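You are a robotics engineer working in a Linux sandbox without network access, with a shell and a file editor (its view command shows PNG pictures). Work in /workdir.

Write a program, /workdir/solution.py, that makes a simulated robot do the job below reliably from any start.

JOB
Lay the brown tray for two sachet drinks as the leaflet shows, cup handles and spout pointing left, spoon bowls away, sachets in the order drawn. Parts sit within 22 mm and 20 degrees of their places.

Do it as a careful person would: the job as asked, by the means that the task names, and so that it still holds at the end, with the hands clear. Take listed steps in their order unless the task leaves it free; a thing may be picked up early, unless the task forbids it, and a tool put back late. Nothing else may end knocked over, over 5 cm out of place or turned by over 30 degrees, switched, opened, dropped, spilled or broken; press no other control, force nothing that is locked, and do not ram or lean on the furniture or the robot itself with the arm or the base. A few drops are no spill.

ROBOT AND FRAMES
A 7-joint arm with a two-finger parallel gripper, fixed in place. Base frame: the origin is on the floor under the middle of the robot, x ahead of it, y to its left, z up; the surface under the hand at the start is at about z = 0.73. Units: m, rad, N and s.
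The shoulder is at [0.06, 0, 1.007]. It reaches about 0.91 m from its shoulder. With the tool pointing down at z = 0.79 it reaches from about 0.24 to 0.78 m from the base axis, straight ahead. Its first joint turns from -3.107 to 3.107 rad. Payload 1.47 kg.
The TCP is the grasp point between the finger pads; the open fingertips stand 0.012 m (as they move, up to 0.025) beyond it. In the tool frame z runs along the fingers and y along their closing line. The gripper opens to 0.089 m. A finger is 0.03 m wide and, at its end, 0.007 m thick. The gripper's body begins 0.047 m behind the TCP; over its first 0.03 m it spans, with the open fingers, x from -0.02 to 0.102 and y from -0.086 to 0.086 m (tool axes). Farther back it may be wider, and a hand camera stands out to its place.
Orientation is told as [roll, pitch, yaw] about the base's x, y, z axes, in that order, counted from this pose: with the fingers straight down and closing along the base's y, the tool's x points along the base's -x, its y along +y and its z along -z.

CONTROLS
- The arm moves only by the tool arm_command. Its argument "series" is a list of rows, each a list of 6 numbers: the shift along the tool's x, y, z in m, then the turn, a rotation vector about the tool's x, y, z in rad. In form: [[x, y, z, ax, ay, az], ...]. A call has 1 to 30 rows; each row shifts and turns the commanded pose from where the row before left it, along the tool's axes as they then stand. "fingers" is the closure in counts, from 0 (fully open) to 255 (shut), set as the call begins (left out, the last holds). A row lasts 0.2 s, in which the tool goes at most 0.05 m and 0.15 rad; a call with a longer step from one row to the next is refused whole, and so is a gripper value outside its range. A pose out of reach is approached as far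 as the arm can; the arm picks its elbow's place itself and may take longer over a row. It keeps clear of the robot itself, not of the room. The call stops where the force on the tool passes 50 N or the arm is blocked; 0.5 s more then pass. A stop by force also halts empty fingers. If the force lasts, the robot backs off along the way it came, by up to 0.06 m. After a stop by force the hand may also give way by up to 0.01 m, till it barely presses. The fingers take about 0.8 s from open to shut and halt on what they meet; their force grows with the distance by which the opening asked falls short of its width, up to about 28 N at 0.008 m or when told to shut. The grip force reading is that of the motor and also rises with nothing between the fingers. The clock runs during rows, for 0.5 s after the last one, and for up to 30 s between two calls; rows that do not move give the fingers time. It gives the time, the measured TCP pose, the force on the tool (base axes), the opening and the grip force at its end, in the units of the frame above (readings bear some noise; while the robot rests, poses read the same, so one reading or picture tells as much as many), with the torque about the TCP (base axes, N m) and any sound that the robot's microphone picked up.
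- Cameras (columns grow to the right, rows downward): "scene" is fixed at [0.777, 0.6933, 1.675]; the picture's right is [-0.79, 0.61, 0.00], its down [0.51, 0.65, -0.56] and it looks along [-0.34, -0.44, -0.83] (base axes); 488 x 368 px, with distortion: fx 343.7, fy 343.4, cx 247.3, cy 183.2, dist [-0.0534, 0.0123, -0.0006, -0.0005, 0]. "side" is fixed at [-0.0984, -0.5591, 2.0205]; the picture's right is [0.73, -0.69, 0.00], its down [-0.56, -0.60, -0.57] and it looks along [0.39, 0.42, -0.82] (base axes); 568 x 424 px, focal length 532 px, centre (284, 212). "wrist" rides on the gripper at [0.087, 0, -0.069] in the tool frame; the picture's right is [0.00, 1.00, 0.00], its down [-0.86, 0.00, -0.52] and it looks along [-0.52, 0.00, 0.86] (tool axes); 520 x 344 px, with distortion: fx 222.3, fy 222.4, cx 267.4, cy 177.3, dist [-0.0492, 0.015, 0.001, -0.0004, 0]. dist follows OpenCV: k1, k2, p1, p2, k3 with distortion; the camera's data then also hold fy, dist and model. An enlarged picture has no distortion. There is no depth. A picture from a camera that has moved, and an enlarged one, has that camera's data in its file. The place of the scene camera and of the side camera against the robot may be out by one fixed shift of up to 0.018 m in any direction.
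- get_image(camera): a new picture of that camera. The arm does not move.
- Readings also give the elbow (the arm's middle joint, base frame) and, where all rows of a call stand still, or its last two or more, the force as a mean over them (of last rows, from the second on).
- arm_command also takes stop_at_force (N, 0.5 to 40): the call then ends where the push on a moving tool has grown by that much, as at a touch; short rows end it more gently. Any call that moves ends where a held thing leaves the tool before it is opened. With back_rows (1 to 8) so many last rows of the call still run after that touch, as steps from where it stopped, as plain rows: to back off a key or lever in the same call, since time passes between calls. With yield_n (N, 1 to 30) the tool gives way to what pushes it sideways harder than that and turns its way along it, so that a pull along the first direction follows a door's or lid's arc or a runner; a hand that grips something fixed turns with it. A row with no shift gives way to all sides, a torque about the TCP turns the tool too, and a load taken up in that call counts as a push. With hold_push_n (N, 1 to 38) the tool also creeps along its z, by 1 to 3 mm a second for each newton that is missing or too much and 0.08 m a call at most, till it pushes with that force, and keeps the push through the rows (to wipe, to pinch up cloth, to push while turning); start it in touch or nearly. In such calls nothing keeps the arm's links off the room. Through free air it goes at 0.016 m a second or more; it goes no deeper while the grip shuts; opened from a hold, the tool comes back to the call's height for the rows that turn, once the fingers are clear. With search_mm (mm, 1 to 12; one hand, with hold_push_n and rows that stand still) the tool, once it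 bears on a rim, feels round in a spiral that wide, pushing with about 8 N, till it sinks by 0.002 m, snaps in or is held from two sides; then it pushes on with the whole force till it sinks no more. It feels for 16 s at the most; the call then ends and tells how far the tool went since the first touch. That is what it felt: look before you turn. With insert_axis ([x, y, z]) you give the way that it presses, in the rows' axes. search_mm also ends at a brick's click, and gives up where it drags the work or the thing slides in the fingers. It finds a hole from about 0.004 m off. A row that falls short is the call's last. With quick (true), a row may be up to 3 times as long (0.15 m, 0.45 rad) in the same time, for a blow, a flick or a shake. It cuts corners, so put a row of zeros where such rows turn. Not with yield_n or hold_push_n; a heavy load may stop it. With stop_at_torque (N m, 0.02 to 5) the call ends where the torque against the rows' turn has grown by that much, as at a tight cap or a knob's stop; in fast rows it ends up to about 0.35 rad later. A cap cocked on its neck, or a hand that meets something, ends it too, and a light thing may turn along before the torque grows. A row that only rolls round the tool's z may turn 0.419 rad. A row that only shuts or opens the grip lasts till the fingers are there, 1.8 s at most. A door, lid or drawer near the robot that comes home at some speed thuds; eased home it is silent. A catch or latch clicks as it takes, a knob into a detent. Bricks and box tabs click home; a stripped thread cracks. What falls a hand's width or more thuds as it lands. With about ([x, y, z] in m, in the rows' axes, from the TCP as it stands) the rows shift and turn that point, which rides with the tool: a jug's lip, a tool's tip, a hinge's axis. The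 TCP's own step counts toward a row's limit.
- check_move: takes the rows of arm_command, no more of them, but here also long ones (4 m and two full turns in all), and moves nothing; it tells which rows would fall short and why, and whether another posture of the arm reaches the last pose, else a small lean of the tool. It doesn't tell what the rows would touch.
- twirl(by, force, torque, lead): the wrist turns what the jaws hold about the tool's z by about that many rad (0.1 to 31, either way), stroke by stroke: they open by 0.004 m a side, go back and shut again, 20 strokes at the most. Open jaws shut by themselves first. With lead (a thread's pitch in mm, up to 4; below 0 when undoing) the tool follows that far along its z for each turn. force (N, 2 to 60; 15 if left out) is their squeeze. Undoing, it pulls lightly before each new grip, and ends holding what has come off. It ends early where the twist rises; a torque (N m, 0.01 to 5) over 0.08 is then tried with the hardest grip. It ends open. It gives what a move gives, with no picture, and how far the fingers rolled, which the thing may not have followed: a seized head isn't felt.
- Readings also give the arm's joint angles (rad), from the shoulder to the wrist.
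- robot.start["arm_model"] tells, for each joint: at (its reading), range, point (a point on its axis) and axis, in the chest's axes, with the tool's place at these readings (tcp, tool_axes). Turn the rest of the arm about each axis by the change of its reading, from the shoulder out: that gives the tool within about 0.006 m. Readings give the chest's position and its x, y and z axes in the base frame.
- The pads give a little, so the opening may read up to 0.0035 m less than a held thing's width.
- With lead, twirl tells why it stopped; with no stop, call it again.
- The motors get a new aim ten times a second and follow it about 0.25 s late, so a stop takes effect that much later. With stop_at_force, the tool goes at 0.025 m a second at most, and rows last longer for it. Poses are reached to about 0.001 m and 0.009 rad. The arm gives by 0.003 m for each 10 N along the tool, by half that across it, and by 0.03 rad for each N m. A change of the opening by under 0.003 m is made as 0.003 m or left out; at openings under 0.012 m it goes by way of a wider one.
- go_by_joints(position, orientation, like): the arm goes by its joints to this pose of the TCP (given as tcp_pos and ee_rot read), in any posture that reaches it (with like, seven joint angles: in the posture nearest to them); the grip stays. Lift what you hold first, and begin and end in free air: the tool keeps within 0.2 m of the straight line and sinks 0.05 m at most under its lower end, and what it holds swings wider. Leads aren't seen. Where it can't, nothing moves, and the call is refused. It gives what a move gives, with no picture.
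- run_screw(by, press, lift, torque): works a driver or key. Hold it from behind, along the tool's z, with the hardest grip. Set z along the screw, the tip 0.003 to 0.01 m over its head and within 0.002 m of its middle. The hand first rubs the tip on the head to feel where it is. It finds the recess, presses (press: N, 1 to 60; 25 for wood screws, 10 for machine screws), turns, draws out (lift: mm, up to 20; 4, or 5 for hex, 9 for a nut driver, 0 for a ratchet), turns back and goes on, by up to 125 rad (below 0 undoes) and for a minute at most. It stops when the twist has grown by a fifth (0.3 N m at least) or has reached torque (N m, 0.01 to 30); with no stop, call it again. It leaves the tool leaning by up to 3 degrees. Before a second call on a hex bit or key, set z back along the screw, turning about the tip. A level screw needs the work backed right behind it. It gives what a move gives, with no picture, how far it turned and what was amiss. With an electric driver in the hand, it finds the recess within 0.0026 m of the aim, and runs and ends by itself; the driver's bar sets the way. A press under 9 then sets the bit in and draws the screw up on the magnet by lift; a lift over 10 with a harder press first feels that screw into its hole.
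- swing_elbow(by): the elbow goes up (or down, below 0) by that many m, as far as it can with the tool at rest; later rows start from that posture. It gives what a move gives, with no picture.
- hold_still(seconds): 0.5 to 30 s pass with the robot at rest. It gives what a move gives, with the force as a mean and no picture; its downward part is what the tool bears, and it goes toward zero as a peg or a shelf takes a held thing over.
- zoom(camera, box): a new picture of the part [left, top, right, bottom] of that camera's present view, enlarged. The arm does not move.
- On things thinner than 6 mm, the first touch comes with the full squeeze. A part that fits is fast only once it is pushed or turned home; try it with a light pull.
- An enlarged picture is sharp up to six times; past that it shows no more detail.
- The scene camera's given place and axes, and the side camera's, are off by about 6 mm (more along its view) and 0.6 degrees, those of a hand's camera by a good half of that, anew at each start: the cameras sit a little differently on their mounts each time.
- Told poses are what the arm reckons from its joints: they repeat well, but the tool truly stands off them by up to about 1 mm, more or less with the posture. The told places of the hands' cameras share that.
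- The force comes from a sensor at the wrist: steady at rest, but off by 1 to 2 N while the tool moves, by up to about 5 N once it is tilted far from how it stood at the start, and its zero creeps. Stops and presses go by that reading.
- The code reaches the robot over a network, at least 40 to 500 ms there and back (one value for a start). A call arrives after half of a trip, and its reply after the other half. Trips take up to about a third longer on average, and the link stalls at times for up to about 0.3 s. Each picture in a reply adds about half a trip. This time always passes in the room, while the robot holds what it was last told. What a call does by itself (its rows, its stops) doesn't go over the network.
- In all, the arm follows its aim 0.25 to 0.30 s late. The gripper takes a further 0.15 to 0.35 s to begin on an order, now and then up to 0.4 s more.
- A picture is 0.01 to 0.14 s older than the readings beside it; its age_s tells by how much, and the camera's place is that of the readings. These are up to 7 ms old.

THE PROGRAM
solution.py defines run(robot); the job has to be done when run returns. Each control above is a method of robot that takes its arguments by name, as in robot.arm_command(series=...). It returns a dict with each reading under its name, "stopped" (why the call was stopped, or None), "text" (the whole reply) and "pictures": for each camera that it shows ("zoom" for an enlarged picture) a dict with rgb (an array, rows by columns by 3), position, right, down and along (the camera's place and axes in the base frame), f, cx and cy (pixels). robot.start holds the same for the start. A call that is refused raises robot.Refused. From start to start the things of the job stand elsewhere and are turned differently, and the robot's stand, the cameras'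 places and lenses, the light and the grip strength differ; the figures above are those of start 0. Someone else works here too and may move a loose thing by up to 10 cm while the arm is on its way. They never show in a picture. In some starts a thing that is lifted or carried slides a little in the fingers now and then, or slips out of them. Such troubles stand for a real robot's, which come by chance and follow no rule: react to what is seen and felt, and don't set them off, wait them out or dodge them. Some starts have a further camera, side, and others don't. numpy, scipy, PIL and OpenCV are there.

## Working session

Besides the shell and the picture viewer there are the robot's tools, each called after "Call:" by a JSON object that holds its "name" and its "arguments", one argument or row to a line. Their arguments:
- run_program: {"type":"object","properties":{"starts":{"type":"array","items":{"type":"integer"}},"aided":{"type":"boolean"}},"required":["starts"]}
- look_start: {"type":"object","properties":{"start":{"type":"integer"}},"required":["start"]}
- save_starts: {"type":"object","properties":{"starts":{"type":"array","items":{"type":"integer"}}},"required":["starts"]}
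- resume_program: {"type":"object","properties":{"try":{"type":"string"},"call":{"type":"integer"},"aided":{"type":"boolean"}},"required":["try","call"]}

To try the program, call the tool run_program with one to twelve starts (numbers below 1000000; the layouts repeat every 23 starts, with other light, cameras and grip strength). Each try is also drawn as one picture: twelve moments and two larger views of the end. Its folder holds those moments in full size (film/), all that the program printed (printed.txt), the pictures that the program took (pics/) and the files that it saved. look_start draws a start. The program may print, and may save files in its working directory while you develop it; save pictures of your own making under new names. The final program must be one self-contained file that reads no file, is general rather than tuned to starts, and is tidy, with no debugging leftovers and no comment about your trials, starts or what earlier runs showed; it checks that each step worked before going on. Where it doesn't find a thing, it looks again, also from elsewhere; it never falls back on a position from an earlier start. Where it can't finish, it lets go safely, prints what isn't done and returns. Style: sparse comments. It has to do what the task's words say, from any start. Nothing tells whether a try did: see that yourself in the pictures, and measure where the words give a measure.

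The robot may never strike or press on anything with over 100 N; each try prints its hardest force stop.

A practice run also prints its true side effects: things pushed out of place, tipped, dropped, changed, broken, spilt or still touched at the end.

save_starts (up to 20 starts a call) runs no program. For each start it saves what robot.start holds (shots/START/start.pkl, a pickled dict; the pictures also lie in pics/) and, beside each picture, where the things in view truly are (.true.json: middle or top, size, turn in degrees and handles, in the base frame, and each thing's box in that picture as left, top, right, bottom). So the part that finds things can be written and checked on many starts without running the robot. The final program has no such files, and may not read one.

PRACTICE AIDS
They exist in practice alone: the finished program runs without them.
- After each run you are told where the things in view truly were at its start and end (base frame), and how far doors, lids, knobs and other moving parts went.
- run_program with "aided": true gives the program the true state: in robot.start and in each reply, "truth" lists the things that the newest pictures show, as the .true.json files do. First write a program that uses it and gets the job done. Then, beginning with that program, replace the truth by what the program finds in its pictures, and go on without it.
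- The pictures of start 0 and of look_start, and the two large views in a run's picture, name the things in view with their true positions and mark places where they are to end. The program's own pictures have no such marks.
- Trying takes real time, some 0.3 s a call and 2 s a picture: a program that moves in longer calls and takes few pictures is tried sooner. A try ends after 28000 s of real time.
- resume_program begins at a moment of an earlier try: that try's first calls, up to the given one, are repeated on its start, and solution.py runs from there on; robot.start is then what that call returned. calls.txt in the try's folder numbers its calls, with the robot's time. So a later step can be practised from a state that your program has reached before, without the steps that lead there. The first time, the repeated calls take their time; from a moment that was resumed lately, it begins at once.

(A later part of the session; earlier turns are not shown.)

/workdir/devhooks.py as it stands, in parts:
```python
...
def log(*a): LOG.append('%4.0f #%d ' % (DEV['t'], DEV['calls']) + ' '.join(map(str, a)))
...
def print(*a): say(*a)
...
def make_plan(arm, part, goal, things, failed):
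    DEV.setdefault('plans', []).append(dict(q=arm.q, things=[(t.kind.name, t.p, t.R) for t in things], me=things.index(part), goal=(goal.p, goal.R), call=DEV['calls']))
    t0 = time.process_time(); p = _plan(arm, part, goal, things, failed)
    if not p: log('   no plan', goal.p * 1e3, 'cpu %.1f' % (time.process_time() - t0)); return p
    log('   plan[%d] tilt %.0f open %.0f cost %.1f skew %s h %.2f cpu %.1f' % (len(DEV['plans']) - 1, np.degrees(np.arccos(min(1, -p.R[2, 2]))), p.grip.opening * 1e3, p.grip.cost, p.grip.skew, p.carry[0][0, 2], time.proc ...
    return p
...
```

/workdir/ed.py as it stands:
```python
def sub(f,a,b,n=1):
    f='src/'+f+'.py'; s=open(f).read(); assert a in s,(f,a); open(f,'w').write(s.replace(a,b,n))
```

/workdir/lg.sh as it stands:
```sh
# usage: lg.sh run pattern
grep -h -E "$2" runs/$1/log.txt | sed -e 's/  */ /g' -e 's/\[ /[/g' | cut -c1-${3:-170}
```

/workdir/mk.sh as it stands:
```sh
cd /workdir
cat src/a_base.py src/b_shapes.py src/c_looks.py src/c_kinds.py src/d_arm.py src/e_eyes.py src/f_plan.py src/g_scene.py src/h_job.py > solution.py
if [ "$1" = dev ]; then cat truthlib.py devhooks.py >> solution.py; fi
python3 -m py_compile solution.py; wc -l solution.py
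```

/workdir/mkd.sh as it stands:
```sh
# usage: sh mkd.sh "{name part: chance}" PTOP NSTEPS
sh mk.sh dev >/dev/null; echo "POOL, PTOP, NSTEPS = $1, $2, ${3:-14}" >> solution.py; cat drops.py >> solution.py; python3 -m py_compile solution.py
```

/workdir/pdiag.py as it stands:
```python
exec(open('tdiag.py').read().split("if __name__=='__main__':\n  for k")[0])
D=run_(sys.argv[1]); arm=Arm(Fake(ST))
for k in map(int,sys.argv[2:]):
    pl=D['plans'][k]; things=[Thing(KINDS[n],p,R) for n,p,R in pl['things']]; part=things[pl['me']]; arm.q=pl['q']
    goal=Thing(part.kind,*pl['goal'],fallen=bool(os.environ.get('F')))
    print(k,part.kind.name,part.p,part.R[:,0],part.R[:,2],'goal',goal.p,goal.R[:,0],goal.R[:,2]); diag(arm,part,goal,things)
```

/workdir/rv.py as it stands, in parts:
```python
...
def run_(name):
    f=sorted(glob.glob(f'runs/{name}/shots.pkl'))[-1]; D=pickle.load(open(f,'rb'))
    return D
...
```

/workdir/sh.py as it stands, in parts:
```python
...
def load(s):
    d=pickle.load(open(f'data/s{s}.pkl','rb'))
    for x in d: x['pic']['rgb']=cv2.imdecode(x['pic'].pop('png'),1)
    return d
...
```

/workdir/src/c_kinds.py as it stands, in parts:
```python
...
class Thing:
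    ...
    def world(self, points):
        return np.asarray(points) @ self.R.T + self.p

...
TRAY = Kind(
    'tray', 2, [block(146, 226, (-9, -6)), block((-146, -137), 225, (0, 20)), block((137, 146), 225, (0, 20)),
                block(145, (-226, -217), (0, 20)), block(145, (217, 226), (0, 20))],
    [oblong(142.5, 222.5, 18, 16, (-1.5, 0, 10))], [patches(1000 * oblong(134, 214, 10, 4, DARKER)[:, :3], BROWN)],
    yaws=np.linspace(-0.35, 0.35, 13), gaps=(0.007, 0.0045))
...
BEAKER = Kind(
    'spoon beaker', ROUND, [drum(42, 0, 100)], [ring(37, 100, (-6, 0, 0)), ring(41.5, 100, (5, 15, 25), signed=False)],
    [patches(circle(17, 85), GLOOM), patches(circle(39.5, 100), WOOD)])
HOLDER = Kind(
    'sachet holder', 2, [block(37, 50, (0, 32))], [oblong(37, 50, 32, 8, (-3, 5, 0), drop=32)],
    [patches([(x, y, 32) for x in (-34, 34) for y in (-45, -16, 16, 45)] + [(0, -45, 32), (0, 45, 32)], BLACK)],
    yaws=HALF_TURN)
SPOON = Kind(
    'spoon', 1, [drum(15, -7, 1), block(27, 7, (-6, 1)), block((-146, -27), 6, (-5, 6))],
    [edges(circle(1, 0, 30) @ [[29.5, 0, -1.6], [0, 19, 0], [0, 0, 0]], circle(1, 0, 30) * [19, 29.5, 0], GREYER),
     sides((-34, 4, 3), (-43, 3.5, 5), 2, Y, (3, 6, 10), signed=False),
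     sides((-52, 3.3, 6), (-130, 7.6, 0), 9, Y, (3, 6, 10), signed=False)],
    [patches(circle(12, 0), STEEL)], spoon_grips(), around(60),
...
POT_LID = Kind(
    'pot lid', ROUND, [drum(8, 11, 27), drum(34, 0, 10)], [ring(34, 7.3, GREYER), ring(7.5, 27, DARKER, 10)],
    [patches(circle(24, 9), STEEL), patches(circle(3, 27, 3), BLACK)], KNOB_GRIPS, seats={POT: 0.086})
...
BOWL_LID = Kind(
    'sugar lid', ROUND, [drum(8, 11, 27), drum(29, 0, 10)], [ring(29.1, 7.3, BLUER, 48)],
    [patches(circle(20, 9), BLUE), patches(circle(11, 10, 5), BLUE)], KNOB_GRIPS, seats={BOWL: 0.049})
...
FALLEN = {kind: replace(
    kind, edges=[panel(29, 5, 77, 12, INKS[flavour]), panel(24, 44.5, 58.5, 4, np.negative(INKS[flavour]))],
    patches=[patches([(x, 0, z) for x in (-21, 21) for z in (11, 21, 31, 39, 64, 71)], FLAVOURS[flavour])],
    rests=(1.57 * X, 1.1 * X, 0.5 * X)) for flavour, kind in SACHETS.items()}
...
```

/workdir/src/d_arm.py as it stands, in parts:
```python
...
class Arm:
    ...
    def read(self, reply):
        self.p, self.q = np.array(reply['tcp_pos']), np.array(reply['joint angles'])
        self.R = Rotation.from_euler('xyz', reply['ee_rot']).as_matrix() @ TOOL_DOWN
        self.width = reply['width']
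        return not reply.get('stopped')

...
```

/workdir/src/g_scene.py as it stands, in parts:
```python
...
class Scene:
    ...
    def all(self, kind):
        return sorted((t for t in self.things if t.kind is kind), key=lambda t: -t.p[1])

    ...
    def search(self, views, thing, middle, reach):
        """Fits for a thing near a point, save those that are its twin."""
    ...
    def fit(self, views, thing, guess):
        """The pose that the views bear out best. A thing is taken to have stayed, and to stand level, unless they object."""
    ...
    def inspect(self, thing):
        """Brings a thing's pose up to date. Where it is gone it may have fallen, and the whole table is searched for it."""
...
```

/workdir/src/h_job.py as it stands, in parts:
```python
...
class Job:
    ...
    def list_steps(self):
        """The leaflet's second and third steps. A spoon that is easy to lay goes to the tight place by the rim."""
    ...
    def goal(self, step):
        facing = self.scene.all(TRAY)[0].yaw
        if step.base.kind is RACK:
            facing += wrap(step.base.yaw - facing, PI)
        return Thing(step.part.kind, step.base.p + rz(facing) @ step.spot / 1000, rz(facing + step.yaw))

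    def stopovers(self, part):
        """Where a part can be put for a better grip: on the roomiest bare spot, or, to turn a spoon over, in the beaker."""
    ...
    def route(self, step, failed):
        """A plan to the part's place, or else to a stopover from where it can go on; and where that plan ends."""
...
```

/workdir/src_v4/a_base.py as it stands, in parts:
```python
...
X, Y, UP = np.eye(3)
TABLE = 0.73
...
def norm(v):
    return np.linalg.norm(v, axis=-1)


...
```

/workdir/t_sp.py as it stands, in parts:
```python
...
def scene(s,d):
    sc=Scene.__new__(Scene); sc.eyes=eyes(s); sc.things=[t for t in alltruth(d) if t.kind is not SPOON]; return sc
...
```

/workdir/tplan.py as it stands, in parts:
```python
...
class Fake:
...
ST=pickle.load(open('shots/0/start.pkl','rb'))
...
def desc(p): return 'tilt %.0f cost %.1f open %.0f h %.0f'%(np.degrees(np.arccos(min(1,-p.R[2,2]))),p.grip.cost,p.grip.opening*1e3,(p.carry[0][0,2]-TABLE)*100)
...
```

```bash
cd /workdir; sh lg.sh 036_start500 "calib|fit|moved|slipped|met" 150 | head -75
```

```text
 43 #14 fit[6] sugar lid 0.58 at [395.2 -448.2 724.3] moved [2. 3.8 -5.7] yaw 0 tilt 2 err [1.2 -5.2 -5.7] yaw 0 truetilt 0 cpu 0.2
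 69 #32 calib True 9 [-1.6 2.8 2.8 -5.8 -3.2 6.1] err [0.7 -0.4 -5.7] yaw 0 truetilt 0
 74 #36 fit[17] cup 0.69 at [541.8 392.7 730. ] moved [-0.8 -5.4 0. ] yaw -8 tilt 0 err [0.1 -0.1 0. ] yaw 0 truetilt 0 cpu 0.3
 79 #40 fit[19] cup 0.72 at [495.4 -240.8 730. ] moved [2.6 7.3 0. ] yaw 13 tilt 0 err [0.5 -0.8 0. ] yaw -0 truetilt 0 cpu 0.4
 85 #44 fit[21] saucer 0.63 at [349.5 413.1 730. ] moved [-2.6 -4.6 0. ] yaw 0 tilt 0 err [0.5 -0.9 0. ] yaw 0 truetilt 0 cpu 0.1
 90 #48 fit[23] saucer 0.53 at [322.4 -269.4 726.9] moved [0.6 8.1 -3.1] yaw -0 tilt 1 err [0.4 -0.4 -3.1] yaw 0 truetilt 0 cpu 0.2
 95 #52 fit[25] pot lid 0.69 at [317. 590.8 730. ] moved [-3.8 -6.3 0. ] yaw 0 tilt 0 err [0. -0.2 0. ] yaw 0 truetilt 0 cpu 0.1
 102 #56 fit[27] sugar lid 0.69 at [394.8 -443. 730. ] moved [0. 0.4 5.7] yaw 0 tilt 0 err [0.8 -0. 0. ] yaw 0 truetilt 0 cpu 0.1
 107 #60 fit[29] pot 0.53 at [734.9 424.6 730. ] moved [1.3 -5.8 0. ] yaw 101 tilt 0 err [0.7 -0.6 0. ] yaw 0 truetilt 0 cpu 0.3
 112 #64 fit[31] rack 0.69 at [596.2 -367.7 730. ] moved [2.2 5.5 0. ] yaw 65 tilt 0 err [0.2 -0.7 0. ] yaw 0 truetilt 0 cpu 0.6
 118 #68 fit[33] spoon beaker 0.42 at [534.6 549.3 730. ] moved [-3.3 -6.4 0. ] yaw 0 tilt 0 err [-2.4 -1.7 0. ] yaw 0 truetilt 0 cpu 0.1
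 122 #72 fit[35] sugar bowl 0.46 at [721.7 -371. 730. ] moved [4. 3.9 0. ] yaw 0 tilt 0 err [-0.3 -1. 0. ] yaw 0 truetilt 0 cpu 0.2
 127 #76 fit[37] sachet holder 0.58 at [665.1 -225.6 730. ] moved [3.7 5.9 0. ] yaw 90 tilt 0 cpu 0.4
 132 #80 fit[39] spoon 0.44 at [485.4 558.9 855.8] moved [-49.2 9.6 25.8] yaw 171 tilt 119 err [-3.2 -0.6 -0.4] yaw 1 truetilt 122 cpu 2.9
 139 #84 fit[41] spoon 0.52 at [486.7 560. 856.8] moved [1.3 1.1 1. ] yaw 170 tilt 126 err [-1.9 0.5 0.5] yaw -0 truetilt 122 cpu 0.2
 143 #88 fit[43] spoon 0.44 at [508.9 508.1 851.6] moved [-25.7 -41.2 21.6] yaw -126 tilt 52 err [1.5 1.8 -1.7] yaw 1 truetilt 49 cpu 2.8
 149 #92 fit[45] spoon 0.55 at [508.4 507.5 853.2] moved [-0.5 -0.6 1.5] yaw -127 tilt 54 err [1. 1.1 -0.2] yaw 0 truetilt 49 cpu 0.2
 155 #96 fit[47] orange sachet 0.59 at [694.4 -225.2 734. ] moved [29.3 0.4 0. ] yaw 90 tilt 0 err [-1.6 -0.2 0. ] yaw -0 truetilt 2 cpu 0.4
 159 #100 fit[49] lemon sachet 0.59 at [631. -225.3 734. ] moved [-34.1 0.3 0. ] yaw 90 tilt 0 err [-1. -0.3 0. ] yaw -0 truetilt 2 cpu 0.3
 162 #104 fit[51] berry sachet 0.61 at [662.9 -225.5 734. ] moved [-2.2 0.1 0. ] yaw 89 tilt 0 err [-1.1 -0.5 0. ] yaw -1 truetilt 2 cpu 0.3
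 169 #110 fit[54] tray 0.67 at [469.6 94.4 730. ] moved [-5.1 -0.1 0. ] yaw 0 tilt 0 err [-0.4 4.4 0. ] yaw 0 truetilt 0 cpu 0.2
 174 #114 fit[56] spoon beaker 0.42 at [534.4 549.4 730. ] moved [-0.1 0. 0. ] yaw 0 tilt 0 err [-2.6 -1.6 0. ] yaw 0 truetilt 0 cpu 0.1
 178 #118 fit[58] spoon 0.51 at [486.9 559.7 858.1] moved [0.2 -0.4 1.2] yaw 171 tilt 124 err [-1.7 0.1 1.8] yaw 1 truetilt 122 cpu 0.1
 182 #122 fit[60] spoon 0.55 at [508.9 507.3 854. ] moved [0.5 -0.2 0.8] yaw -126 tilt 54 err [1.5 0.9 0.6] yaw 1 truetilt 49 cpu 0.1
 226 #139 fit[62] spoon 0.75 at [486.3 -81.1 743.3] moved [2.3 0.5 -1.7] yaw -1 tilt 5 err [1.4 0.8 -2.4] yaw 1 truetilt 7 cpu 0.2
 231 #143 fit[64] tray 0.55 at [470.3 90.6 730. ] moved [0.8 -3.8 0. ] yaw 0 tilt 0 err [0.3 0.6 0. ] yaw 0 truetilt 0 cpu 0.2
 235 #147 fit[66] spoon beaker 0.43 at [534.4 549.4 730. ] moved [-0. 0. 0.] yaw 0 tilt 0 err [-2.6 -0.6 0. ] yaw 0 truetilt 0 cpu 0.1
 239 #151 fit[68] spoon 0.51 at [486. 556.3 859.3] moved [-0.9 -3.4 1.2] yaw 172 tilt 124 err [-2.5 0.3 3. ] yaw 1 truetilt 122 cpu 0.2
 256 #160 left spoon: it slipped in the fingers
 260 #164 fit[70] tray 0.64 at [469.6 94.8 730. ] moved [0. 0.4 0. ] yaw 0 tilt 0 err [-0.4 4.8 0. ] yaw 0 truetilt 0 cpu 0.2
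 264 #168 fit[72] spoon beaker 0.43 at [534.4 548.9 730. ] moved [0. -0.5 0. ] yaw 0 tilt 0 err [-2.6 -1.1 0. ] yaw 0 truetilt 0 cpu 0.1
 268 #172 fit[74] spoon 0.37 at [382.7 577. 817.6] moved [-85.8 18.1 87.6] yaw -12 tilt 137 err [-111.5 5.3 -40.2] yaw -170 truetilt 121 cpu 7.2
 280 #176 fit[76] spoon 0.33 at [493.7 568.8 848.9] moved [111. -8.2 31.2] yaw 149 tilt 124 err [-0.5 -2.8 -9. ] yaw -9 truetilt 121 cpu 7.1
 292 #180 fit[78] spoon 0.45 at [491.6 569.6 859.4] moved [-2.1 0.8 10.5] yaw 160 tilt 123 err [-2.6 -2. 1.5] yaw 2 truetilt 121 cpu 6.2
 337 #197 fit[80] spoon 0.69 at [482.4 128.3 743.9] moved [-1.2 -0.1 -1.1] yaw 0 tilt 7 err [0.4 0.3 -1.8] yaw 0 truetilt 7 cpu 0.2
 342 #201 fit[82] tray 0.53 at [470.3 93.8 730. ] moved [0.8 -0.6 0. ] yaw 0 tilt 0 err [0.3 3.8 0. ] yaw 0 truetilt 0 cpu 0.2
 346 #205 fit[84] saucer 0.63 at [350.2 413.1 726.6] moved [0.7 0. -3.4] yaw 0 tilt 1 err [1.2 -0.9 -3.4] yaw 0 truetilt 0 cpu 0.2
 363 #211 left saucer: it has been moved
 367 #215 fit[87] tray 0.66 at [470.5 94.7 730. ] moved [0.9 0.4 0. ] yaw 0 tilt 0 err [0.5 4.7 0. ] yaw 0 truetilt 0 cpu 0.2
 372 #219 fit[89] saucer 0.79 at [350.2 413.1 726.6] moved [0. 0. 0.] yaw 0 tilt 1 err [1.2 -0.9 -3.4] yaw 0 truetilt 0 cpu 0.1
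 418 #238 fit[91] saucer 0.80 at [408.4 231. 735. ] moved [-2.9 -0.2 0. ] yaw 0 tilt 0 err [0.4 -1. 0. ] yaw 0 truetilt 0 cpu 0.1
 422 #242 fit[93] tray 0.64 at [469.5 96. 730. ] moved [-0.1 1.6 0. ] yaw 0 tilt 0 err [-0.5 6. 0. ] yaw 0 truetilt 0 cpu 0.2
 427 #246 fit[95] saucer 0.70 at [322.4 -269.4 726.9] moved [-0.1 0. 0. ] yaw -0 tilt 1 err [0.4 -0.4 -3.1] yaw 0 truetilt 0 cpu 0.1
 449 #256 right saucer: it slipped in the fingers
 454 #260 fit[98] tray 0.60 at [468.2 96. 730. ] moved [-1.4 1.6 0. ] yaw 1 tilt 0 err [-1.8 5. 0. ] yaw 1 truetilt 0 cpu 0.2
 459 #264 fit[100] saucer 0.57 at [338.5 -216.7 727.1] moved [-5.1 -37.1 -2.9] yaw 32 tilt 1 err [0.5 0.3 -2.9] yaw 0 truetilt 0 cpu 3.7
 479 #270 right saucer: it has been moved
 484 #274 fit[103] tray 0.54 at [469.6 94.7 730. ] moved [-0. 0.4 0. ] yaw -0 tilt 0 err [-0.4 3.7 0. ] yaw -0 truetilt 0 cpu 0.2
 490 #278 fit[105] saucer 0.55 at [337.6 -219. 727.1] moved [-0.8 -2.3 0. ] yaw 32 tilt 1 err [-0.4 -2. -2.9] yaw 0 truetilt 0 cpu 3.7
 508 #283 right saucer: the fingers met something
 512 #287 fit[107] tray 0.54 at [469.4 96.4 730. ] moved [-0.1 2. 0. ] yaw 0 tilt 0 err [-0.6 5.4 0. ] yaw 0 truetilt 0 cpu 0.2
 517 #291 fit[109] sugar bowl 0.43 at [722.1 -369.7 730. ] moved [0.5 1.2 0. ] yaw 0 tilt 0 err [0.1 0.3 0. ] yaw 0 truetilt 0 cpu 0.2
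 530 #296 sugar bowl: it has been moved
 535 #300 fit[112] tray 0.65 at [469.6 96.5 730. ] moved [0. 2.1 0. ] yaw 0 tilt 0 err [-0.4 5.5 0. ] yaw 0 truetilt 0 cpu 0.2
 540 #304 fit[114] sugar bowl 0.43 at [722. -369.8 730. ] moved [-0.1 -0.1 0. ] yaw 0 tilt 0 err [0. 0.2 0. ] yaw 0 truetilt 0 cpu 0.2
 574 #320 fit[116] sugar bowl 0.47 at [565.1 -76.8 735. ] moved [0.1 0.6 0. ] yaw 0 tilt 0 err [0.1 0.2 0. ] yaw 0 truetilt 0 cpu 0.2
 577 #324 fit[118] tray 0.57 at [469.5 95.1 730. ] moved [-0.1 0.7 0. ] yaw 0 tilt 0 err [-0.5 4.1 0. ] yaw 0 truetilt 0 cpu 0.2
 581 #328 fit[120] pot 0.52 at [735.2 424.3 730. ] moved [0.3 -0.3 0. ] yaw 101 tilt 0 err [1.1 -0.9 0. ] yaw -0 truetilt 0 cpu 0.4
 608 #344 fit[123] pot 0.44 at [558.5 50.2 735. ] moved [0.8 0.6 0. ] yaw 90 tilt 0 err [0.5 -1.1 0. ] yaw 0 truetilt 0 cpu 0.3
 611 #348 fit[125] tray 0.45 at [470.4 87.1 730. ] moved [0.8 -7.3 0. ] yaw 0 tilt 0 err [0.4 -3.9 0. ] yaw 0 truetilt 0 cpu 0.2
 616 #352 fit[127] rack 0.69 at [596.2 -367.5 730. ] moved [0. 0.3 0. ] yaw 65 tilt 0 err [0.2 -0.5 0. ] yaw 0 truetilt 0 cpu 0.8
 651 #369 fit[130] rack 0.75 at [555.4 229.7 735. ] moved [-0. -1. 0.] yaw 0 tilt 0 err [0.4 -0.3 0. ] yaw 0 truetilt 0 cpu 0.7
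 656 #373 fit[132] tray 0.44 at [471.4 96.8 730. ] moved [1.1 9.7 0. ] yaw -0 tilt 0 err [1.4 5.8 0. ] yaw -0 truetilt 0 cpu 0.2
 661 #377 fit[134] saucer 0.55 at [337.6 -219. 727.1] moved [0. 0. 0.] yaw 32 tilt 1 err [-0.4 -2. -2.9] yaw 0 truetilt 0 cpu 3.0
 708 #396 fit[136] saucer 0.83 at [413. 20.7 735. ] moved [0. -3.5 0. ] yaw -0 tilt 0 err [0. -0.3 0. ] yaw 0 truetilt 0 cpu 0.1
 712 #400 fit[138] saucer 0.83 at [408.3 231.5 735. ] moved [-3.1 -2.4 0. ] yaw -0 tilt 0 err [0.3 -0.5 0. ] yaw 0 truetilt 0 cpu 0.1
 716 #404 fit[140] cup 0.72 at [541.7 392.3 730. ] moved [-0.1 -0.5 0. ] yaw -8 tilt 0 err [0.1 -0.6 0. ] yaw 0 truetilt 0 cpu 0.3
 728 #409 left cup: it has been moved
 732 #413 fit[143] saucer 0.79 at [408.2 231.3 735. ] moved [-0.1 -0.3 0. ] yaw 0 tilt 0 err [0.2 -0.7 0. ] yaw 0 truetilt 0 cpu 0.1
 736 #417 fit[145] cup 0.72 at [542. 392.3 730. ] moved [0.3 0. 0. ] yaw -8 tilt 0 err [0.4 -0.6 0. ] yaw 0 truetilt 0 cpu 0.2
 763 #432 fit[147] cup 0.67 at [405.5 233.1 740. ] moved [-2.6 1.9 0. ] yaw 92 tilt 0 err [0.1 -0.4 0. ] yaw -0 truetilt 0 cpu 0.4
 767 #436 fit[149] saucer 0.86 at [412.8 20.5 735. ] moved [-0.2 -0.2 0. ] yaw -0 tilt 0 err [-0.2 -0.5 0. ] yaw 0 truetilt 0 cpu 0.2
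 771 #440 fit[151] cup 0.72 at [495.4 -240.6 730. ] moved [0. 0.3 0. ] yaw 13 tilt 0 err [0.6 -0.6 0. ] yaw 0 truetilt 0 cpu 0.3
 782 #445 right cup: it has been moved
 786 #449 fit[154] saucer 0.88 at [413. 20.5 735. ] moved [0.2 0. 0. ] yaw 0 tilt 0 err [-0. -0.5 0. ] yaw 0 truetilt 0 cpu 0.1
```

```bash
cd /workdir; grep -h "calib " runs/01[89]*/log.txt runs/02[1-6]*/log.txt runs/036*/log.txt | grep -o "err \[.*\]" | tr -d '[]' | awk '{print $4}' | sort -n | uniq -c; python3 - <<'EOF'
import glob,re
for d in sorted(glob.glob('runs/01[89]*')+glob.glob('runs/02[1-6]*')+glob.glob('runs/036*')):
    if d.endswith('500'): continue
    for l in open(d+'/log.txt'):
        m=re.search(r'fit\[\d+\] (.*?) (\d\.\d\d) at \[(.*?)\] moved .* tilt (\d+) (err \[(.*?)\].*truetilt (\d+))?',l)
        if m and m[1] not in('spoon',) and 'sachet' not in m[1] and float(m[2])>0.28:
            z=float(m[3].split()[2])
            if min(abs(z-a) for a in (730,735,740,784,821,779,816))>0.6 and int(m[4])<8 and (m[7] is None or int(m[7])<8): print(d[5:],m[1],m[2],z,'tilt',m[4],m[6],m[7])
EOF
```

```text
      1 -5.7
     42 0.
018_start0 saucer 0.83 738.5 tilt 1 -1.4  1.7  3.5 0
018_start0 cup 0.67 743.5 tilt 0 -0.9  1.6  3.5 0
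018_start0 saucer 0.83 738.3 tilt 1 -0.8  2.   3.3 0
018_start0 cup 0.64 743.3 tilt 0 -0.7  1.2  3.3 0
018_start102 saucer 0.82 738.2 tilt 2 -0.4 -2.2  3.2 0
018_start102 saucer 0.92 738.2 tilt 2 -0.7 -2.2  3.2 0
018_start102 cup 0.68 743.2 tilt 0 -0.7  1.1  3.2 0
018_start102 saucer 0.82 738.0 tilt 2 -0.1 -0.8  3.  0
018_start102 cup 0.64 743.0 tilt 0 -0.3  0.5  3.  0
018_start102 saucer 0.73 738.2 tilt 2 -0.5 -2.   3.2 0
018_start102 saucer 0.78 738.0 tilt 2 -0.2 -1.3  3.  0
018_start5 saucer 0.78 738.0 tilt 2 -0.2 -1.6  3.  0
018_start5 saucer 0.79 738.0 tilt 2 -0.5  1.7  3.  0
018_start5 cup 0.66 743.0 tilt 0 -0.7  0.6  3.  0
018_start5 saucer 0.70 738.0 tilt 2 -0.1 -1.2  3.  0
018_start5 saucer 0.66 739.0 tilt 3 -0.9 -1.5  4.  0
019_start200 saucer 0.81 738.5 tilt 2 -0.1 -0.4  3.5 0
019_start200 saucer 0.77 738.1 tilt 2  0.9 -0.7  3.1 0
019_start200 cup 0.67 743.1 tilt 0 0.1 1.1 3.1 0
019_start200 saucer 0.78 738.5 tilt 2 0.8 2.3 3.5 0
019_start200 cup 0.57 743.5 tilt 0 0.9 1.  3.5 0
019_start200 saucer 0.61 740.8 tilt 6 0.3 1.1 5.8 0
019_start200 cup 0.63 740.7 tilt 1  0.4 -0.7  0.7 0
019_start201 saucer 0.56 738.3 tilt 3 0.9 2.5 3.3 0
019_start201 saucer 0.66 737.6 tilt 3 1.1 0.3 2.6 0
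019_start201 cup 0.68 743.3 tilt 0 2.1 1.4 3.3 0
019_start201 cup 0.68 742.6 tilt 0  0.6 -0.2  2.6 0
019_start203 saucer 0.77 731.0 tilt 1 -1.8 -0.2  1.  0
019_start203 saucer 0.85 731.0 tilt 1 -1.1  0.3  1.  0
019_start204 saucer 0.61 738.5 tilt 5 0.9 0.1 3.5 0
019_start205 saucer 0.74 732.3 tilt 2 -1.8  0.2  2.3 0
019_start205 saucer 0.77 738.1 tilt 2 -0.5 -0.   3.1 0
019_start205 saucer 0.87 738.1 tilt 2 -0.4 -0.2  3.1 0
019_start205 cup 0.64 743.1 tilt 0 -0.7  1.1  3.1 0
019_start205 saucer 0.73 738.1 tilt 2 -0.1  0.1  3.1 0
019_start205 cup 0.67 743.1 tilt 0  0.5 -0.6  3.1 0
019_start205 cup 0.61 744.6 tilt 0 -0.4 -0.6  4.6 0
019_start206 saucer 0.76 737.5 tilt 2 -0.  -0.9  2.5 0
019_start206 saucer 0.75 737.8 tilt 1  0.3 -0.6  2.8 0
019_start206 saucer 0.83 737.8 tilt 1 -0.9 -2.6  2.8 0
019_start206 cup 0.58 742.8 tilt 0 -0.3  0.2  2.8 0
019_start206 saucer 0.64 737.8 tilt 1  0.3 -0.5  2.8 0
019_start206 cup 0.60 739.2 tilt 2  1.2 -1.  -0.8 0
019_start206 cup 0.60 742.8 tilt 0 -0.2  0.2  2.8 0
019_start207 saucer 0.66 738.7 tilt 4 -0.7 -1.2  3.7 0
019_start207 saucer 0.76 741.6 tilt 7 -0.4 -1.   6.6 0
019_start207 cup 0.69 743.7 tilt 0 -0.6 -0.8  3.7 0
019_start208 saucer 0.61 737.8 tilt 4 1.7 1.3 2.8 0
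019_start208 cup 0.69 742.8 tilt 0 1.9 0.7 2.8 0
019_start209 saucer 0.70 733.4 tilt 0 -2.1 -0.9  3.4 0
019_start209 saucer 0.80 738.5 tilt 1 -1.  -3.1  3.5 0
019_start209 saucer 0.81 738.5 tilt 1 -0.7 -0.6  3.5 0
019_start209 cup 0.65 743.5 tilt 0 -0.6 -1.4  3.5 0
019_start209 saucer 0.84 738.5 tilt 1 -0.8 -0.7  3.5 0
019_start209 cup 0.61 743.5 tilt 0 -1.2 -0.8  3.5 0
019_start209 saucer 0.73 738.5 tilt 1 -0.8 -3.5  3.5 0
019_start209 cup 0.59 741.1 tilt 1 -0.9 -0.9  1.1 0
019_start209 cup 0.59 743.5 tilt 0 -0.9 -0.8  3.5 0
019_start210 saucer 0.82 737.8 tilt 2 -0.1 -0.7  2.8 0
019_start210 saucer 0.90 737.8 tilt 2 -0.3 -0.9  2.8 0
019_start210 cup 0.64 742.8 tilt 0 -1.1  0.4  2.8 0
019_start210 saucer 0.58 738.7 tilt 4 -0.6 -0.2  3.7 0
019_start211 saucer 0.59 737.9 tilt 4 -0.2 -0.4  2.9 0
019_start211 saucer 0.70 738.4 tilt 3 -0.4 -0.9  3.4 0
019_start211 cup 0.70 742.9 tilt 0 -1.1  0.7  2.9 0
019_start211 cup 0.65 743.4 tilt 0 -1.2 -1.5  3.4 0Traceback (most recent call last):
  File "<stdin>", line 4, in <module>
FileNotFoundError: [Errno 2] No such file or directory: 'runs/024_start413/log.txt'
```

```bash
cd /workdir; cat > /tmp/e5.py <<'EOF'
from ed import sub
sub('g_scene', '''            tilted.score -= 0.05 if thing.kind in (POT_LID, BOWL_LID) else 0.15
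            best = max(best, tilted, key=lambda fit: fit.score)
''', '''            tilted.score -= 0.05 if thing.kind in (POT_LID, BOWL_LID) else 0.15
            if tilted.score > best.score and (tilted.R[2, 2] < np.cos(0.06) or tilted.p[2] > best.p[2] + 0.002):
                return tilted
''')
sub('g_scene', '''            self.inspect(lid)
            point, views''', '''            self.inspect(lid)
            lid.p[2], lid.R = TABLE, np.eye(3)
            point, views''')
EOF
python3 /tmp/e5.py; for s in 430 431 432; do echo == $s; sed -n '/DROP/,$p' runs/036_start$s/log.txt | grep -E "sachet|plan|shut|stopped" | grep -v LAY | sed -e 's/  */ /g' | awk '/no plan/{n++; next} {if(n)print "   (" n " no plan)"; n=0; print}' | cut -c1-170 | head -32; done
```

```text
== 430
 811 #441 DROP[144] lemon sachet 5 at [ 475. -365. 735.] tilt 90
 821 #449 fit[148] lemon sachet 0.50 at [ 480.7 -323.5 735.4] moved [ 7.7 -69. 5.4] yaw -6 tilt 89 cpu 4.6
 830 #453 fit[150] lemon sachet 0.64 at [ 482. -325.4 736.6] moved [ 1.2 -1.8 1.2] yaw -7 tilt 89 cpu 4.8
   (5 no plan)
 830 #453 lemon sachet: no way to move it
 848 #461 fit[154] lemon sachet 0.67 at [ 480. -327.1 736.6] moved [-2. -1.7 0. ] yaw -6 tilt 89 err [ 5. 37.9 6.6] yaw 1 truetilt 90 cpu 4.1
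   (5 no plan)
 848 #461 lemon sachet: no way to move it
 865 #469 fit[158] lemon sachet 0.66 at [ 480.1 -327.1 736.6] moved [ 0.2 -0. 0. ] yaw -6 tilt 89 err [ 5.1 37.9 6.6] yaw 1 truetilt 90 cpu 3.7
   (5 no plan)
 865 #469 lemon sachet: no way to move it
 882 #477 fit[162] berry sachet 0.63 at [ 614.4 -375.9 734. ] moved [-0.1 -1. 0. ] yaw 92 tilt 0 err [ 0.4 -0.9 0. ] yaw 2 truetilt 2 cpu 0.3
 882 #477 plan[28] tilt 0 open 22 cost 0.0 skew 0.0 h 0.90 cpu 0.3
 892 #481 shut 6.4
 913 #490 DROP[163] berry sachet 13 at [ 362. -132. 811.] tilt 53
 923 #498 fit[167] berry sachet 0.31 at [ 389.4 -154.5 788.1] moved [ -3.4 -80.1 58.1] yaw 160 tilt 54 cpu 3.6
 931 #502 fit[169] berry sachet 0.43 at [ 389.8 -152.8 786.6] moved [ 0.4 1.7 -1.5] yaw 149 tilt 54 cpu 4.0
 940 #506 fit[171] berry sachet 0.32 at [ 392.2 -152.4 789.3] moved [ -0.6 -78. 59.3] yaw 156 tilt 55 cpu 4.4
 949 #510 fit[173] berry sachet 0.26 at [ 391. -151.9 789.3] moved [-1.1 0.5 0. ] yaw 156 tilt 55 cpu 4.2
 949 #510 SWEEP 0.1 berry sachet
 986 #524 fit[180] berry sachet 0.23 at [236.9 834.4 740.3] moved [-46. 87.4 -1. ] yaw 101 tilt 100 cpu 5.1
 994 #528 fit[182] berry sachet 0.12 at [250.5 819. 751.5] moved [ 13.6 -15.4 11.2] yaw 84 tilt 81 cpu 5.0
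1007 #532 fit[184] berry sachet 0.06 at [ 921.6 -224.5 730. ] moved [107.8 39. -15.8] yaw 154 tilt 0 err [559.6 -92.5 -31. ] yaw 5 truetilt 53 cpu 4.3
1016 #536 fit[186] berry sachet 0.26 at [ 391.4 -154.3 786.7] moved [ 79.9 -23.4 -3.4] yaw 156 tilt 58 cpu 4.2
1025 #540 fit[188] berry sachet 0.35 at [ 390.1 -154.4 786.7] moved [-1.2 -0. 0. ] yaw 152 tilt 58 cpu 5.5
1025 #540 SWEEP -0.1 berry sachet
1066 #554 fit[195] berry sachet 0.06 at [ 669.1 -263.1 742.2] moved [-133.4 -64.9 -71.5] yaw 173 tilt 88 cpu 5.0
1075 #558 fit[197] berry sachet 0.39 at [ 390. -153. 787.2] moved [ 48.4 -22.8 30.5] yaw 149 tilt 55 cpu 4.6
1084 #562 fit[199] berry sachet 0.43 at [ 389.7 -153.3 787.7] moved [-0.3 -0.2 0.5] yaw -31 tilt 55 cpu 4.9
1095 #566 fit[201] berry sachet 0.11 at [ 514.5 -171.8 735. ] moved [-10.4 -2.4 0. ] yaw 92 tilt 0 err [152.5 -39.8 -26. ] yaw -57 truetilt 53 cpu 5.9
   (1 no plan)
1095 #566 plan[30] tilt 50 open 75 cost 3.2 skew 0.0 h 0.89 cpu 0.4
== 431
 810 #451 DROP[150] orange sachet 7 at [ 630. -121. 749.] tilt 102
 820 #459 fit[154] orange sachet 0.23 at [ 601.9 -154.2 755.6] moved [ 74.2 -93.9 25.6] yaw 127 tilt 116 cpu 5.7
 831 #463 fit[156] orange sachet 0.59 at [ 607. -155.6 757.5] moved [ 5. -1.4 2. ] yaw 142 tilt 101 cpu 3.8
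   (1 no plan)
 831 #463 plan[15] tilt 38 open 75 cost 3.1 skew 0.0 h 0.94 cpu 7.7
 831 #463 plan[16] tilt 19 open 75 cost 2.9 skew 0.0 h 0.84 cpu 0.2
 856 #467 shut 45.5
 875 #472 stopped stopped in row 5: the force on the tool changed by as much as was asked; the commanded pos w 45.5
 884 #479 fit[158] orange sachet 0.76 at [ 362.2 -219.8 735. ] moved [-0.1 0.1 0. ] yaw -40 tilt 90 err [24.2 31.2 5. ] yaw 0 truetilt 90 cpu 4.4
 884 #479 stop orange sachet [-194.3 -484.8 -4. ] yaw -40 tilt 90 False
 900 #487 fit[162] orange sachet 0.74 at [ 362.5 -220. 735. ] moved [ 0.3 -0.2 0. ] yaw -40 tilt 90 err [24.5 31. 5. ] yaw 0 truetilt 90 cpu 3.8
 900 #487 plan[17] tilt 38 open 75 cost 3.1 skew 0.0 h 0.94 cpu 6.8
 924 #492 shut 46.0
 948 #497 stopped stopped in row 27: the force on the tool changed by as much as was asked; the commanded po w 45.5
 957 #504 fit[164] orange sachet 0.66 at [554.3 268.1 739. ] moved [-2.2 3.1 0. ] yaw 0 tilt 0 err [-1.7 1.1 0. ] yaw 0 truetilt 0 cpu 0.3
 957 #504 end orange sachet [-2.2 3.1 0. ] yaw 0 tilt 0 True
 970 #512 fit[168] lemon sachet 0.65 at [ 629.4 -224.2 734. ] moved [0.3 0.8 0. ] yaw 90 tilt 0 err [-2.6 0.8 0. ] yaw 0 truetilt 2 cpu 0.3
 970 #512 plan[18] tilt 0 open 22 cost 0.0 skew 0.0 h 0.90 cpu 0.2
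 980 #516 shut 6.5
1004 #527 fit[170] lemon sachet 0.48 at [553.9 235.8 739. ] moved [-2.6 0.9 0. ] yaw -1 tilt 0 err [-0.1 -0.2 0. ] yaw -1 truetilt 0 cpu 0.3
1004 #527 end lemon sachet [-2.6 0.9 0. ] yaw -1 tilt 0 True
1016 #535 fit[174] berry sachet 0.66 at [ 662. -224.8 734. ] moved [-0. -0.7 0. ] yaw 91 tilt 0 err [-2. 0.2 0. ] yaw 1 truetilt 2 cpu 0.3
1016 #535 plan[19] tilt 0 open 22 cost 0.0 skew 0.0 h 0.90 cpu 0.2
1026 #539 shut 6.7
1041 #548 DROP[175] berry sachet 3 at [ 560. -183. 741.] tilt 76
1056 #556 fit[179] berry sachet 0.55 at [ 584.7 -214.7 730.8] moved [ 20.8 -60. 0.8] yaw -142 tilt 74 cpu 4.7
1066 #560 fit[181] berry sachet 0.59 at [ 585.3 -214.7 731.1] moved [ 0.6 -0.1 0.3] yaw -141 tilt 74 cpu 4.3
1066 #560 plan[20] tilt 34 open 75 cost 3.2 skew 0.0 h 0.91 cpu 0.5
1082 #563 stopped stopped in row 26: the force on the tool changed by as much as was asked; the commanded po w 75.2
1085 #564 berry sachet: the fingers met something
1097 #572 fit[185] berry sachet 0.71 at [ 581.9 -213.4 731.1] moved [-3.4 1.4 0. ] yaw -143 tilt 74 err [ 21.9 -30.4 5.1] yaw -1 truetilt 75 cpu 5.2
   (5 no plan)
== 432
 815 #417 DROP[138] orange sachet 2 at [ 673. -212. 803.] tilt 0
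 828 #425 fit[142] orange sachet 0.33 at [ 672.8 -210.5 763.6] moved [ 41. -46.5 33.6] yaw -84 tilt 2 cpu 3.9
 836 #429 fit[144] orange sachet 0.29 at [ 672.6 -209.9 763.6] moved [-0.2 0.6 0. ] yaw -86 tilt 2 cpu 5.0
 846 #433 fit[146] orange sachet 0.31 at [ 690. -215.1 734. ] moved [ 58.1 -51.1 4. ] yaw 93 tilt 0 err [ 17. -3.1 -28. ] yaw -1 truetilt 0 cpu 5.1
 856 #437 fit[148] orange sachet 0.31 at [ 683.8 -211.4 734. ] moved [-6.2 3.7 0. ] yaw 96 tilt 0 err [ 10.8 0.6 -28. ] yaw 2 truetilt 0 cpu 4.2
 856 #437 SWEEP 0.1 orange sachet
 896 #451 fit[155] orange sachet 0.32 at [ 684.8 -211.9 734. ] moved [7.2 0.9 0. ] yaw 93 tilt 0 err [ 11.8 0.1 -28. ] yaw -1 truetilt 0 cpu 4.2
 907 #455 fit[157] orange sachet 0.11 at [553.8 229.3 739. ] moved [ 1.7 -10.5 0. ] yaw 1 tilt 0 err [-119.2 441.3 -23. ] yaw 87 truetilt 0 cpu 4.1
 915 #459 fit[159] orange sachet 0.09 at [583.4 108.6 735. ] moved [ 25.4 -72. -94.3] yaw 47 tilt 0 err [-89.6 320.6 -27. ] yaw -47 truetilt 0 cpu 3.8
 915 #459 SWEEP -0.1 orange sachet
 954 #473 fit[166] orange sachet 0.32 at [ 684.8 -211.7 734. ] moved [3.2 6.3 0. ] yaw 95 tilt 0 err [ 11.8 0.3 -28. ] yaw 1 truetilt 0 cpu 4.4
 963 #477 fit[168] orange sachet 0.10 at [518.5 85.8 735. ] moved [-14.5 -20.2 0. ] yaw 163 tilt 0 err [-154.5 297.8 -27. ] yaw 69 truetilt 0 cpu 4.0
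 973 #481 fit[170] orange sachet 0.08 at [593.2 93. 735. ] moved [-105.8 -121.5 -68.7] yaw 9 tilt 0 err [-79.8 305. -27. ] yaw -85 truetilt 0 cpu 4.9
   (1 no plan)
 973 #481 plan[13] tilt 38 open 75 cost 3.1 skew 0.0 h 0.94 cpu 9.3
   (1 no plan)
 973 #481 plan[15] tilt 65 open 75 cost 3.6 skew 0.0 h 0.90 cpu 24.3
   (2 no plan)
 973 #481 plan[18] tilt 38 open 75 cost 3.1 skew 0.0 h 0.88 cpu 9.8
   (1 no plan)
 973 #481 orange sachet: no way to move it
1016 #489 fit[174] orange sachet 0.31 at [ 684.2 -211.6 734. ] moved [-0.6 0. 0. ] yaw 96 tilt 0 err [ 11.2 0.4 -28. ] yaw 2 truetilt 0 cpu 4.0
1024 #493 fit[176] orange sachet 0.31 at [ 684.1 -211.1 734. ] moved [-0.7 0.5 0. ] yaw 95 tilt 0 err [ 11.1 0.9 -28. ] yaw 1 truetilt 0 cpu 5.1
1024 #493 SWEEP 0.1 orange sachet
1066 #507 fit[183] orange sachet 0.31 at [ 685.1 -211.5 734. ] moved [7.6 1. 0. ] yaw 94 tilt 0 err [ 12.1 0.5 -28. ] yaw 0 truetilt 0 cpu 5.6
1078 #511 fit[185] orange sachet 0.08 at [603.4 224.7 819.3] moved [ 51.1 -43.5 80.3] yaw -91 tilt 91 cpu 5.4
1088 #515 fit[187] orange sachet 0.09 at [552.1 213.6 739. ] moved [0.6 2.9 0. ] yaw -1 tilt 0 err [-120.9 425.6 -23. ] yaw 85 truetilt 0 cpu 5.2
1088 #515 SWEEP -0.1 orange sachet
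1129 #529 fit[194] orange sachet 0.31 at [ 684.8 -211. 734. ] moved [3.2 7.2 0. ] yaw 95 tilt 0 err [ 11.8 1. -28. ] yaw 1 truetilt 0 cpu 4.5
1140 #533 fit[196] orange sachet 0.08 at [551.9 257. 739. ] moved [ 18. 31.6 -114.8] yaw 0 tilt 0 err [-121.1 469. -23. ] yaw 86 truetilt 0 cpu 4.4
1149 #537 fit[198] orange sachet 0.08 at [603.9 225.1 823.1] moved [ 55.5 -51.2 84.1] yaw -91 tilt 93 cpu 4.2
   (1 no plan)
```

```bash
cd /workdir; python3 - <<'EOF'
import pickle
D=pickle.load(open('/workdir/runs/036_start430/shots.pkl','rb'))
print([(i,p['call']) for i,p in enumerate(D['plans']) if p['call']==453])
EOF
OMP_NUM_THREADS=1 python3 pdiag.py 036_start430 14 15 2>&1 | cut -c1-200 | head -50
```

```text
[(13, 453), (14, 453), (15, 453), (16, 453), (17, 453)]
14 lemon sachet [ 0.36 -0.35  0.73] [ 0.62 -0.79  0.  ] [-0.79 -0.62  0.  ] goal [0.51 0.09 0.74] [1.   0.02 0.  ] [0. 0. 1.]
  rate n 184 reach 113 111 finite 63
      103 z [ 0.48  0.38 -0.79] True floor 10 {}
      145 z [ 0.48  0.38 -0.79] True floor 10 {}
      144 z [ 0.48  0.38 -0.79] True floor 10 {}
      130 z [ 0.48  0.38 -0.79] True floor 10 {}
  rate n 20 reach 20 20 finite 2
      12 z [ 0.01 -0.79 -0.62] True floor 40 {'orange sachet': 1}
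      4 z [ 0.02 -0.94 -0.34] True floor 40 {'spoon beaker': 2, 'orange sachet': 1}
      13 z [-0.01  0.79 -0.62] True floor 40 {'pot lid': 3, 'pot': -9}
      18 z [ 0.02 -0.94 -0.34] True floor 33 {'rack': -1, 'spoon beaker': -13, 'orange sachet': -3}
  rate n 20 reach 20 18 finite 2
      4 z [ 0.01 -0.79 -0.62] True floor 30 {'orange sachet': 1}
      18 z [ 0.01 -0.64 -0.77] True floor 40 {'orange sachet': 1}
      10 z [ 0.01 -0.79 -0.62] True floor 40 {'rack': 0, 'orange sachet': -1}
      11 z [-0.01  0.79 -0.62] True floor 40 {'pot lid': -6, 'pot': -23, 'rack': 0}
  rate n 20 reach 20 19 finite 1
      6 z [ 0.01 -0.42 -0.91] True floor 40 {'orange sachet': 1}
      7 z [-0.01  0.42 -0.91] True floor 40 {'pot lid': 3, 'pot': -1}
      18 z [ 0.01 -0.79 -0.62] True floor 24 {'rack': -1, 'orange sachet': -1}
      4 z [ 0.01 -0.79 -0.62] True floor 14 {'rack': 0, 'orange sachet': -1}
  rate n 20 reach 20 20 finite 1
      18 z [ 0.01 -0.42 -0.91] True floor 40 {'orange sachet': 0}
      0 z [ 0.01 -0.64 -0.77] True floor 40 {'rack': 5, 'orange sachet': -1}
      19 z [-0.01  0.42 -0.91] True floor 40 {'pot lid': -3, 'pot': -17}
      1 z [-0.01  0.64 -0.77] True floor 40 {'pot lid': -18, 'pot': -25, 'rack': 5}
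  rate n 20 reach 20 19 finite 0
      10 z [ 0.01 -0.64 -0.77] True floor 27 {'rack': -1, 'orange sachet': -2}
      8 z [ 0.01 -0.79 -0.62] True floor 8 {'tray': 1, 'rack': -2, 'orange sachet': -1}
      18 z [ 0.01 -0.42 -0.91] True floor 36 {'rack': -1, 'orange sachet': -3}
      0 z [ 0.01 -0.79 -0.62] True floor -4 {}
  rate n 20 reach 16 15 finite 0
      8 z [ 0.01 -0.64 -0.77] True floor 11 {'tray': 4, 'rack': -1, 'orange sachet': -2}
      16 z [ 0.01 -0.42 -0.91] True floor 20 {'rack': -1, 'orange sachet': -17}
      17 z [-0.01  0.42 -0.91] True floor 20 {'pot lid': -12, 'pot': -23, 'rack': -1}
      9 z [-0.01  0.64 -0.77] True floor 11 {'pot lid': -24, 'pot': -33, 'rack': -1}
  rate n 6 reach 4 3 finite 0
      1 z [0.63 0.78 0.  ] True floor -32 {'cup': -69}
      3 z [0.63 0.78 0.  ] True floor -32 {'cup': -69}
      4 z [ 0.01 -0.77  0.64] False floor -162 {}
      5 z [-0.01  0.77  0.64] True floor -162 {}
plan False
15 lemon sachet [ 0.26 -0.43  0.73] [-0.62  0.79  0.  ] [0.79 0.62 0.  ] goal [0.51 0.09 0.74] [1.   0.02 0.  ] [0. 0. 1.]
  rate n 184 reach 125 115 finite 65
      116 z [-0.48 -0.38 -0.79] True floor 10 {}
      103 z [-0.48 -0.38 -0.79] True floor 10 {}
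      117 z [-0.48 -0.38 -0.79] True floor 10 {}
      145 z [-0.48 -0.38 -0.79] True floor 10 {}
  rate n 20 reach 20 19 finite 2
      16 z [ 0.01 -0.79 -0.62] True floor 40 {'orange sachet': 1}
```

```bash
cd /workdir; cat > /tmp/e6.py <<'EOF'
from ed import sub
sub('h_job', '''        """Where a part can be put for a better grip: on the roomiest bare spot, or, to turn a spoon over, in the beaker."""
        kind, others = part.kind, [t for t in self.scene.things if t is not part and t.kind is not TRAY]
        if kind is SPOON and part.R[2, 2] < 0:
            beaker = self.scene.all(BEAKER)[0]
''', '''        """Where a part can be put for a better grip: back in the beaker or holder, or on the roomiest bare spot."""
        kind, others = part.kind, [t for t in self.scene.things if t is not part and t.kind is not TRAY]
        (beaker,), (holder,) = map(self.scene.all, (BEAKER, HOLDER))
        if kind in FALLEN:
            for slot in holder.world([(0, y, 0.004) for y in (-0.032, 0.032, 0)]):
                if all(norm(t.p - slot) > 0.015 for t in [*others, part] if t is not holder):
                    yield Thing(kind, slot, holder.R)
        if kind is SPOON and part.R[2, 2] < 0:
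''')
sub('h_job', '''        for stop in self.stopovers(part) if part.fallen or step.troubles > 2 else ():
            if part.kind is SPOON or make_plan(self.arm, stop, goal, [stop if t is part else t for t in things], []):
                if plan := make_plan(self.arm, part, stop, things, failed):
                    return plan, stop
''', '''        onward = [goal]
        for stop in self.stopovers(part) if part.fallen or step.troubles > 2 else ():
            there = [stop if t is part else t for t in things]
            if part.kind is SPOON or any(make_plan(self.arm, stop, target, there, []) for target in onward):
                if plan := make_plan(self.arm, part, stop, things, failed):
                    return plan, stop
                onward += [stop] * (not stop.fallen)
''')
EOF
python3 /tmp/e6.py; cat > rplan.py <<'EOF'
exec(open('tplan.py').read().split("if __name__=='__main__':\n  for k")[0])
for a in sys.argv[1:]:
    name,call=a.split(':'); D=run_(name); pl=[p for p in D['plans'] if p['call']==int(call)][0]
    job=Job.__new__(Job); sc=job.scene=Scene.__new__(Scene); job.arm=sc.arm=Arm(Fake(ST)); job.arm.q=pl['q']; sc.read_leaflet=lambda:('orange','lemon','berry')
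    sc.things=[Thing(KINDS[n],p,R,1.0) for n,p,R in pl['things']]; th=sc.things[pl['me']]; th.fallen=True
    step=[s for s in job.list_steps() if s.part is th][0]; job.spots=[p+0.005*UP*(n=='tray') for n,p,R in D['plans'][0]['things'] if n in('tray','saucer','cup')]
    t0=time.time(); out=[]
    for rnd in range(4):
        try: p,goal=job.route(step,[])
        except Trouble: out.append('NO WAY'); break
        final=norm(goal.p-job.goal(step).p)<1e-6
        out.append(('final ' if final else 'flat ' if goal.fallen else 'slot ')+desc(p)+' |')
        if final: break
        th.p,th.R,th.fallen=goal.p,goal.R,goal.fallen
    print(a,th.kind.name,*out,'cpu %.0f'%(time.time()-t0),flush=True)
EOF
grep -h "no way" runs/036_start43[012]/log.txt runs/036_start500/log.txt | cut -c1-50 | tr '\n' ';'; echo
(OMP_NUM_THREADS=1 python3 rplan.py 036_start430:453 036_start430:566 036_start431:572 > o1.txt 2>&1 & OMP_NUM_THREADS=1 timeout 500 python3 tplan.py 58 59 60 61 62 63 64 65 66 67 68 69 70 > o2.txt 2>&1; wait); cat o1.txt o2.txt
```

```text
 830 #453 lemon sachet: no way to move it; 848 #461 lemon sachet: no way to move it; 865 #469 lemon sachet: no way to move it;1095 #566 berry sachet: no way to move it;1134 #574 berry sachet: no way to move it;1296 #630 berry sachet: no way to move it;1097 #572 berry sachet: no way to move it;1116 #580 berry sachet: no way to move it; 973 #481 orange sachet: no way to move it;1149 #537 orange sachet: no way to move it;1322 #593 orange sachet: no way to move it;1450 #758 berry sachet: no way to move it;1462 #766 berry sachet: no way to move it;1474 #774 berry sachet: no way to move it;
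036_start430:453 lemon sachet slot tilt 37 cost 3.1 open 75 h 25 | final tilt 0 cost 0.0 open 22 h 17 | cpu 10
036_start430:566 berry sachet NO WAY cpu 18
036_start431:572 berry sachet slot tilt 4 cost 2.9 open 75 h 14 | final tilt 0 cost 0.0 open 22 h 17 | cpu 1
  -> 58 orange sachet NO WAY cpu 4
  -> 59 orange sachet stop tilt 8 cost 3.4 open 75 h 15 [ 0.24 -0.38  0.73] final tilt 38 cost 3.1 open 75 h 15 cpu 2
  -> 60 lemon sachet NO WAY cpu 3
  -> 61 berry sachet stop tilt 21 cost 3.6 open 75 h 16 [ 0.24 -0.38  0.73] final tilt 20 cost 2.9 open 75 h 15 cpu 3
  -> 62 orange sachet stop tilt 20 cost 4.2 open 89 h 8 [ 0.39 -0.24  0.73] final tilt 38 cost 3.1 open 75 h 15 cpu 14
  -> 63 lemon sachet stop tilt 7 cost 4.0 open 89 h 9 [ 0.39 -0.24  0.73] final tilt 20 cost 2.9 open 75 h 15 cpu 2
  -> 64 berry sachet final tilt 41 cost 0.2 open 22 h 18 cpu 0
  -> 65 orange sachet final tilt 34 cost 3.6 open 75 h 17 cpu 0
  -> 66 orange sachet final tilt 13 cost 3.1 open 75 h 17 cpu 0
  -> 67 lemon sachet final tilt 7 cost 2.9 open 75 h 25 cpu 1
  -> 68 berry sachet final tilt 20 cost 2.9 open 75 h 15 cpu 0
  -> 69 orange sachet stop tilt 7 cost 4.2 open 89 h 12 [ 0.39 -0.36  0.73] final tilt 38 cost 3.1 open 75 h 15 cpu 1
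  -> 70 lemon sachet stop tilt 12 cost 3.4 open 75 h 13 [0.31 0.37 0.73] final tilt 38 cost 3.1 open 75 h 15 cpu 2
```

```bash
cd /workdir; sh mkd.sh "{'orange':0.3,'lemon':0.7,'berry':0.6}" 0
```

```text
(no output)
```

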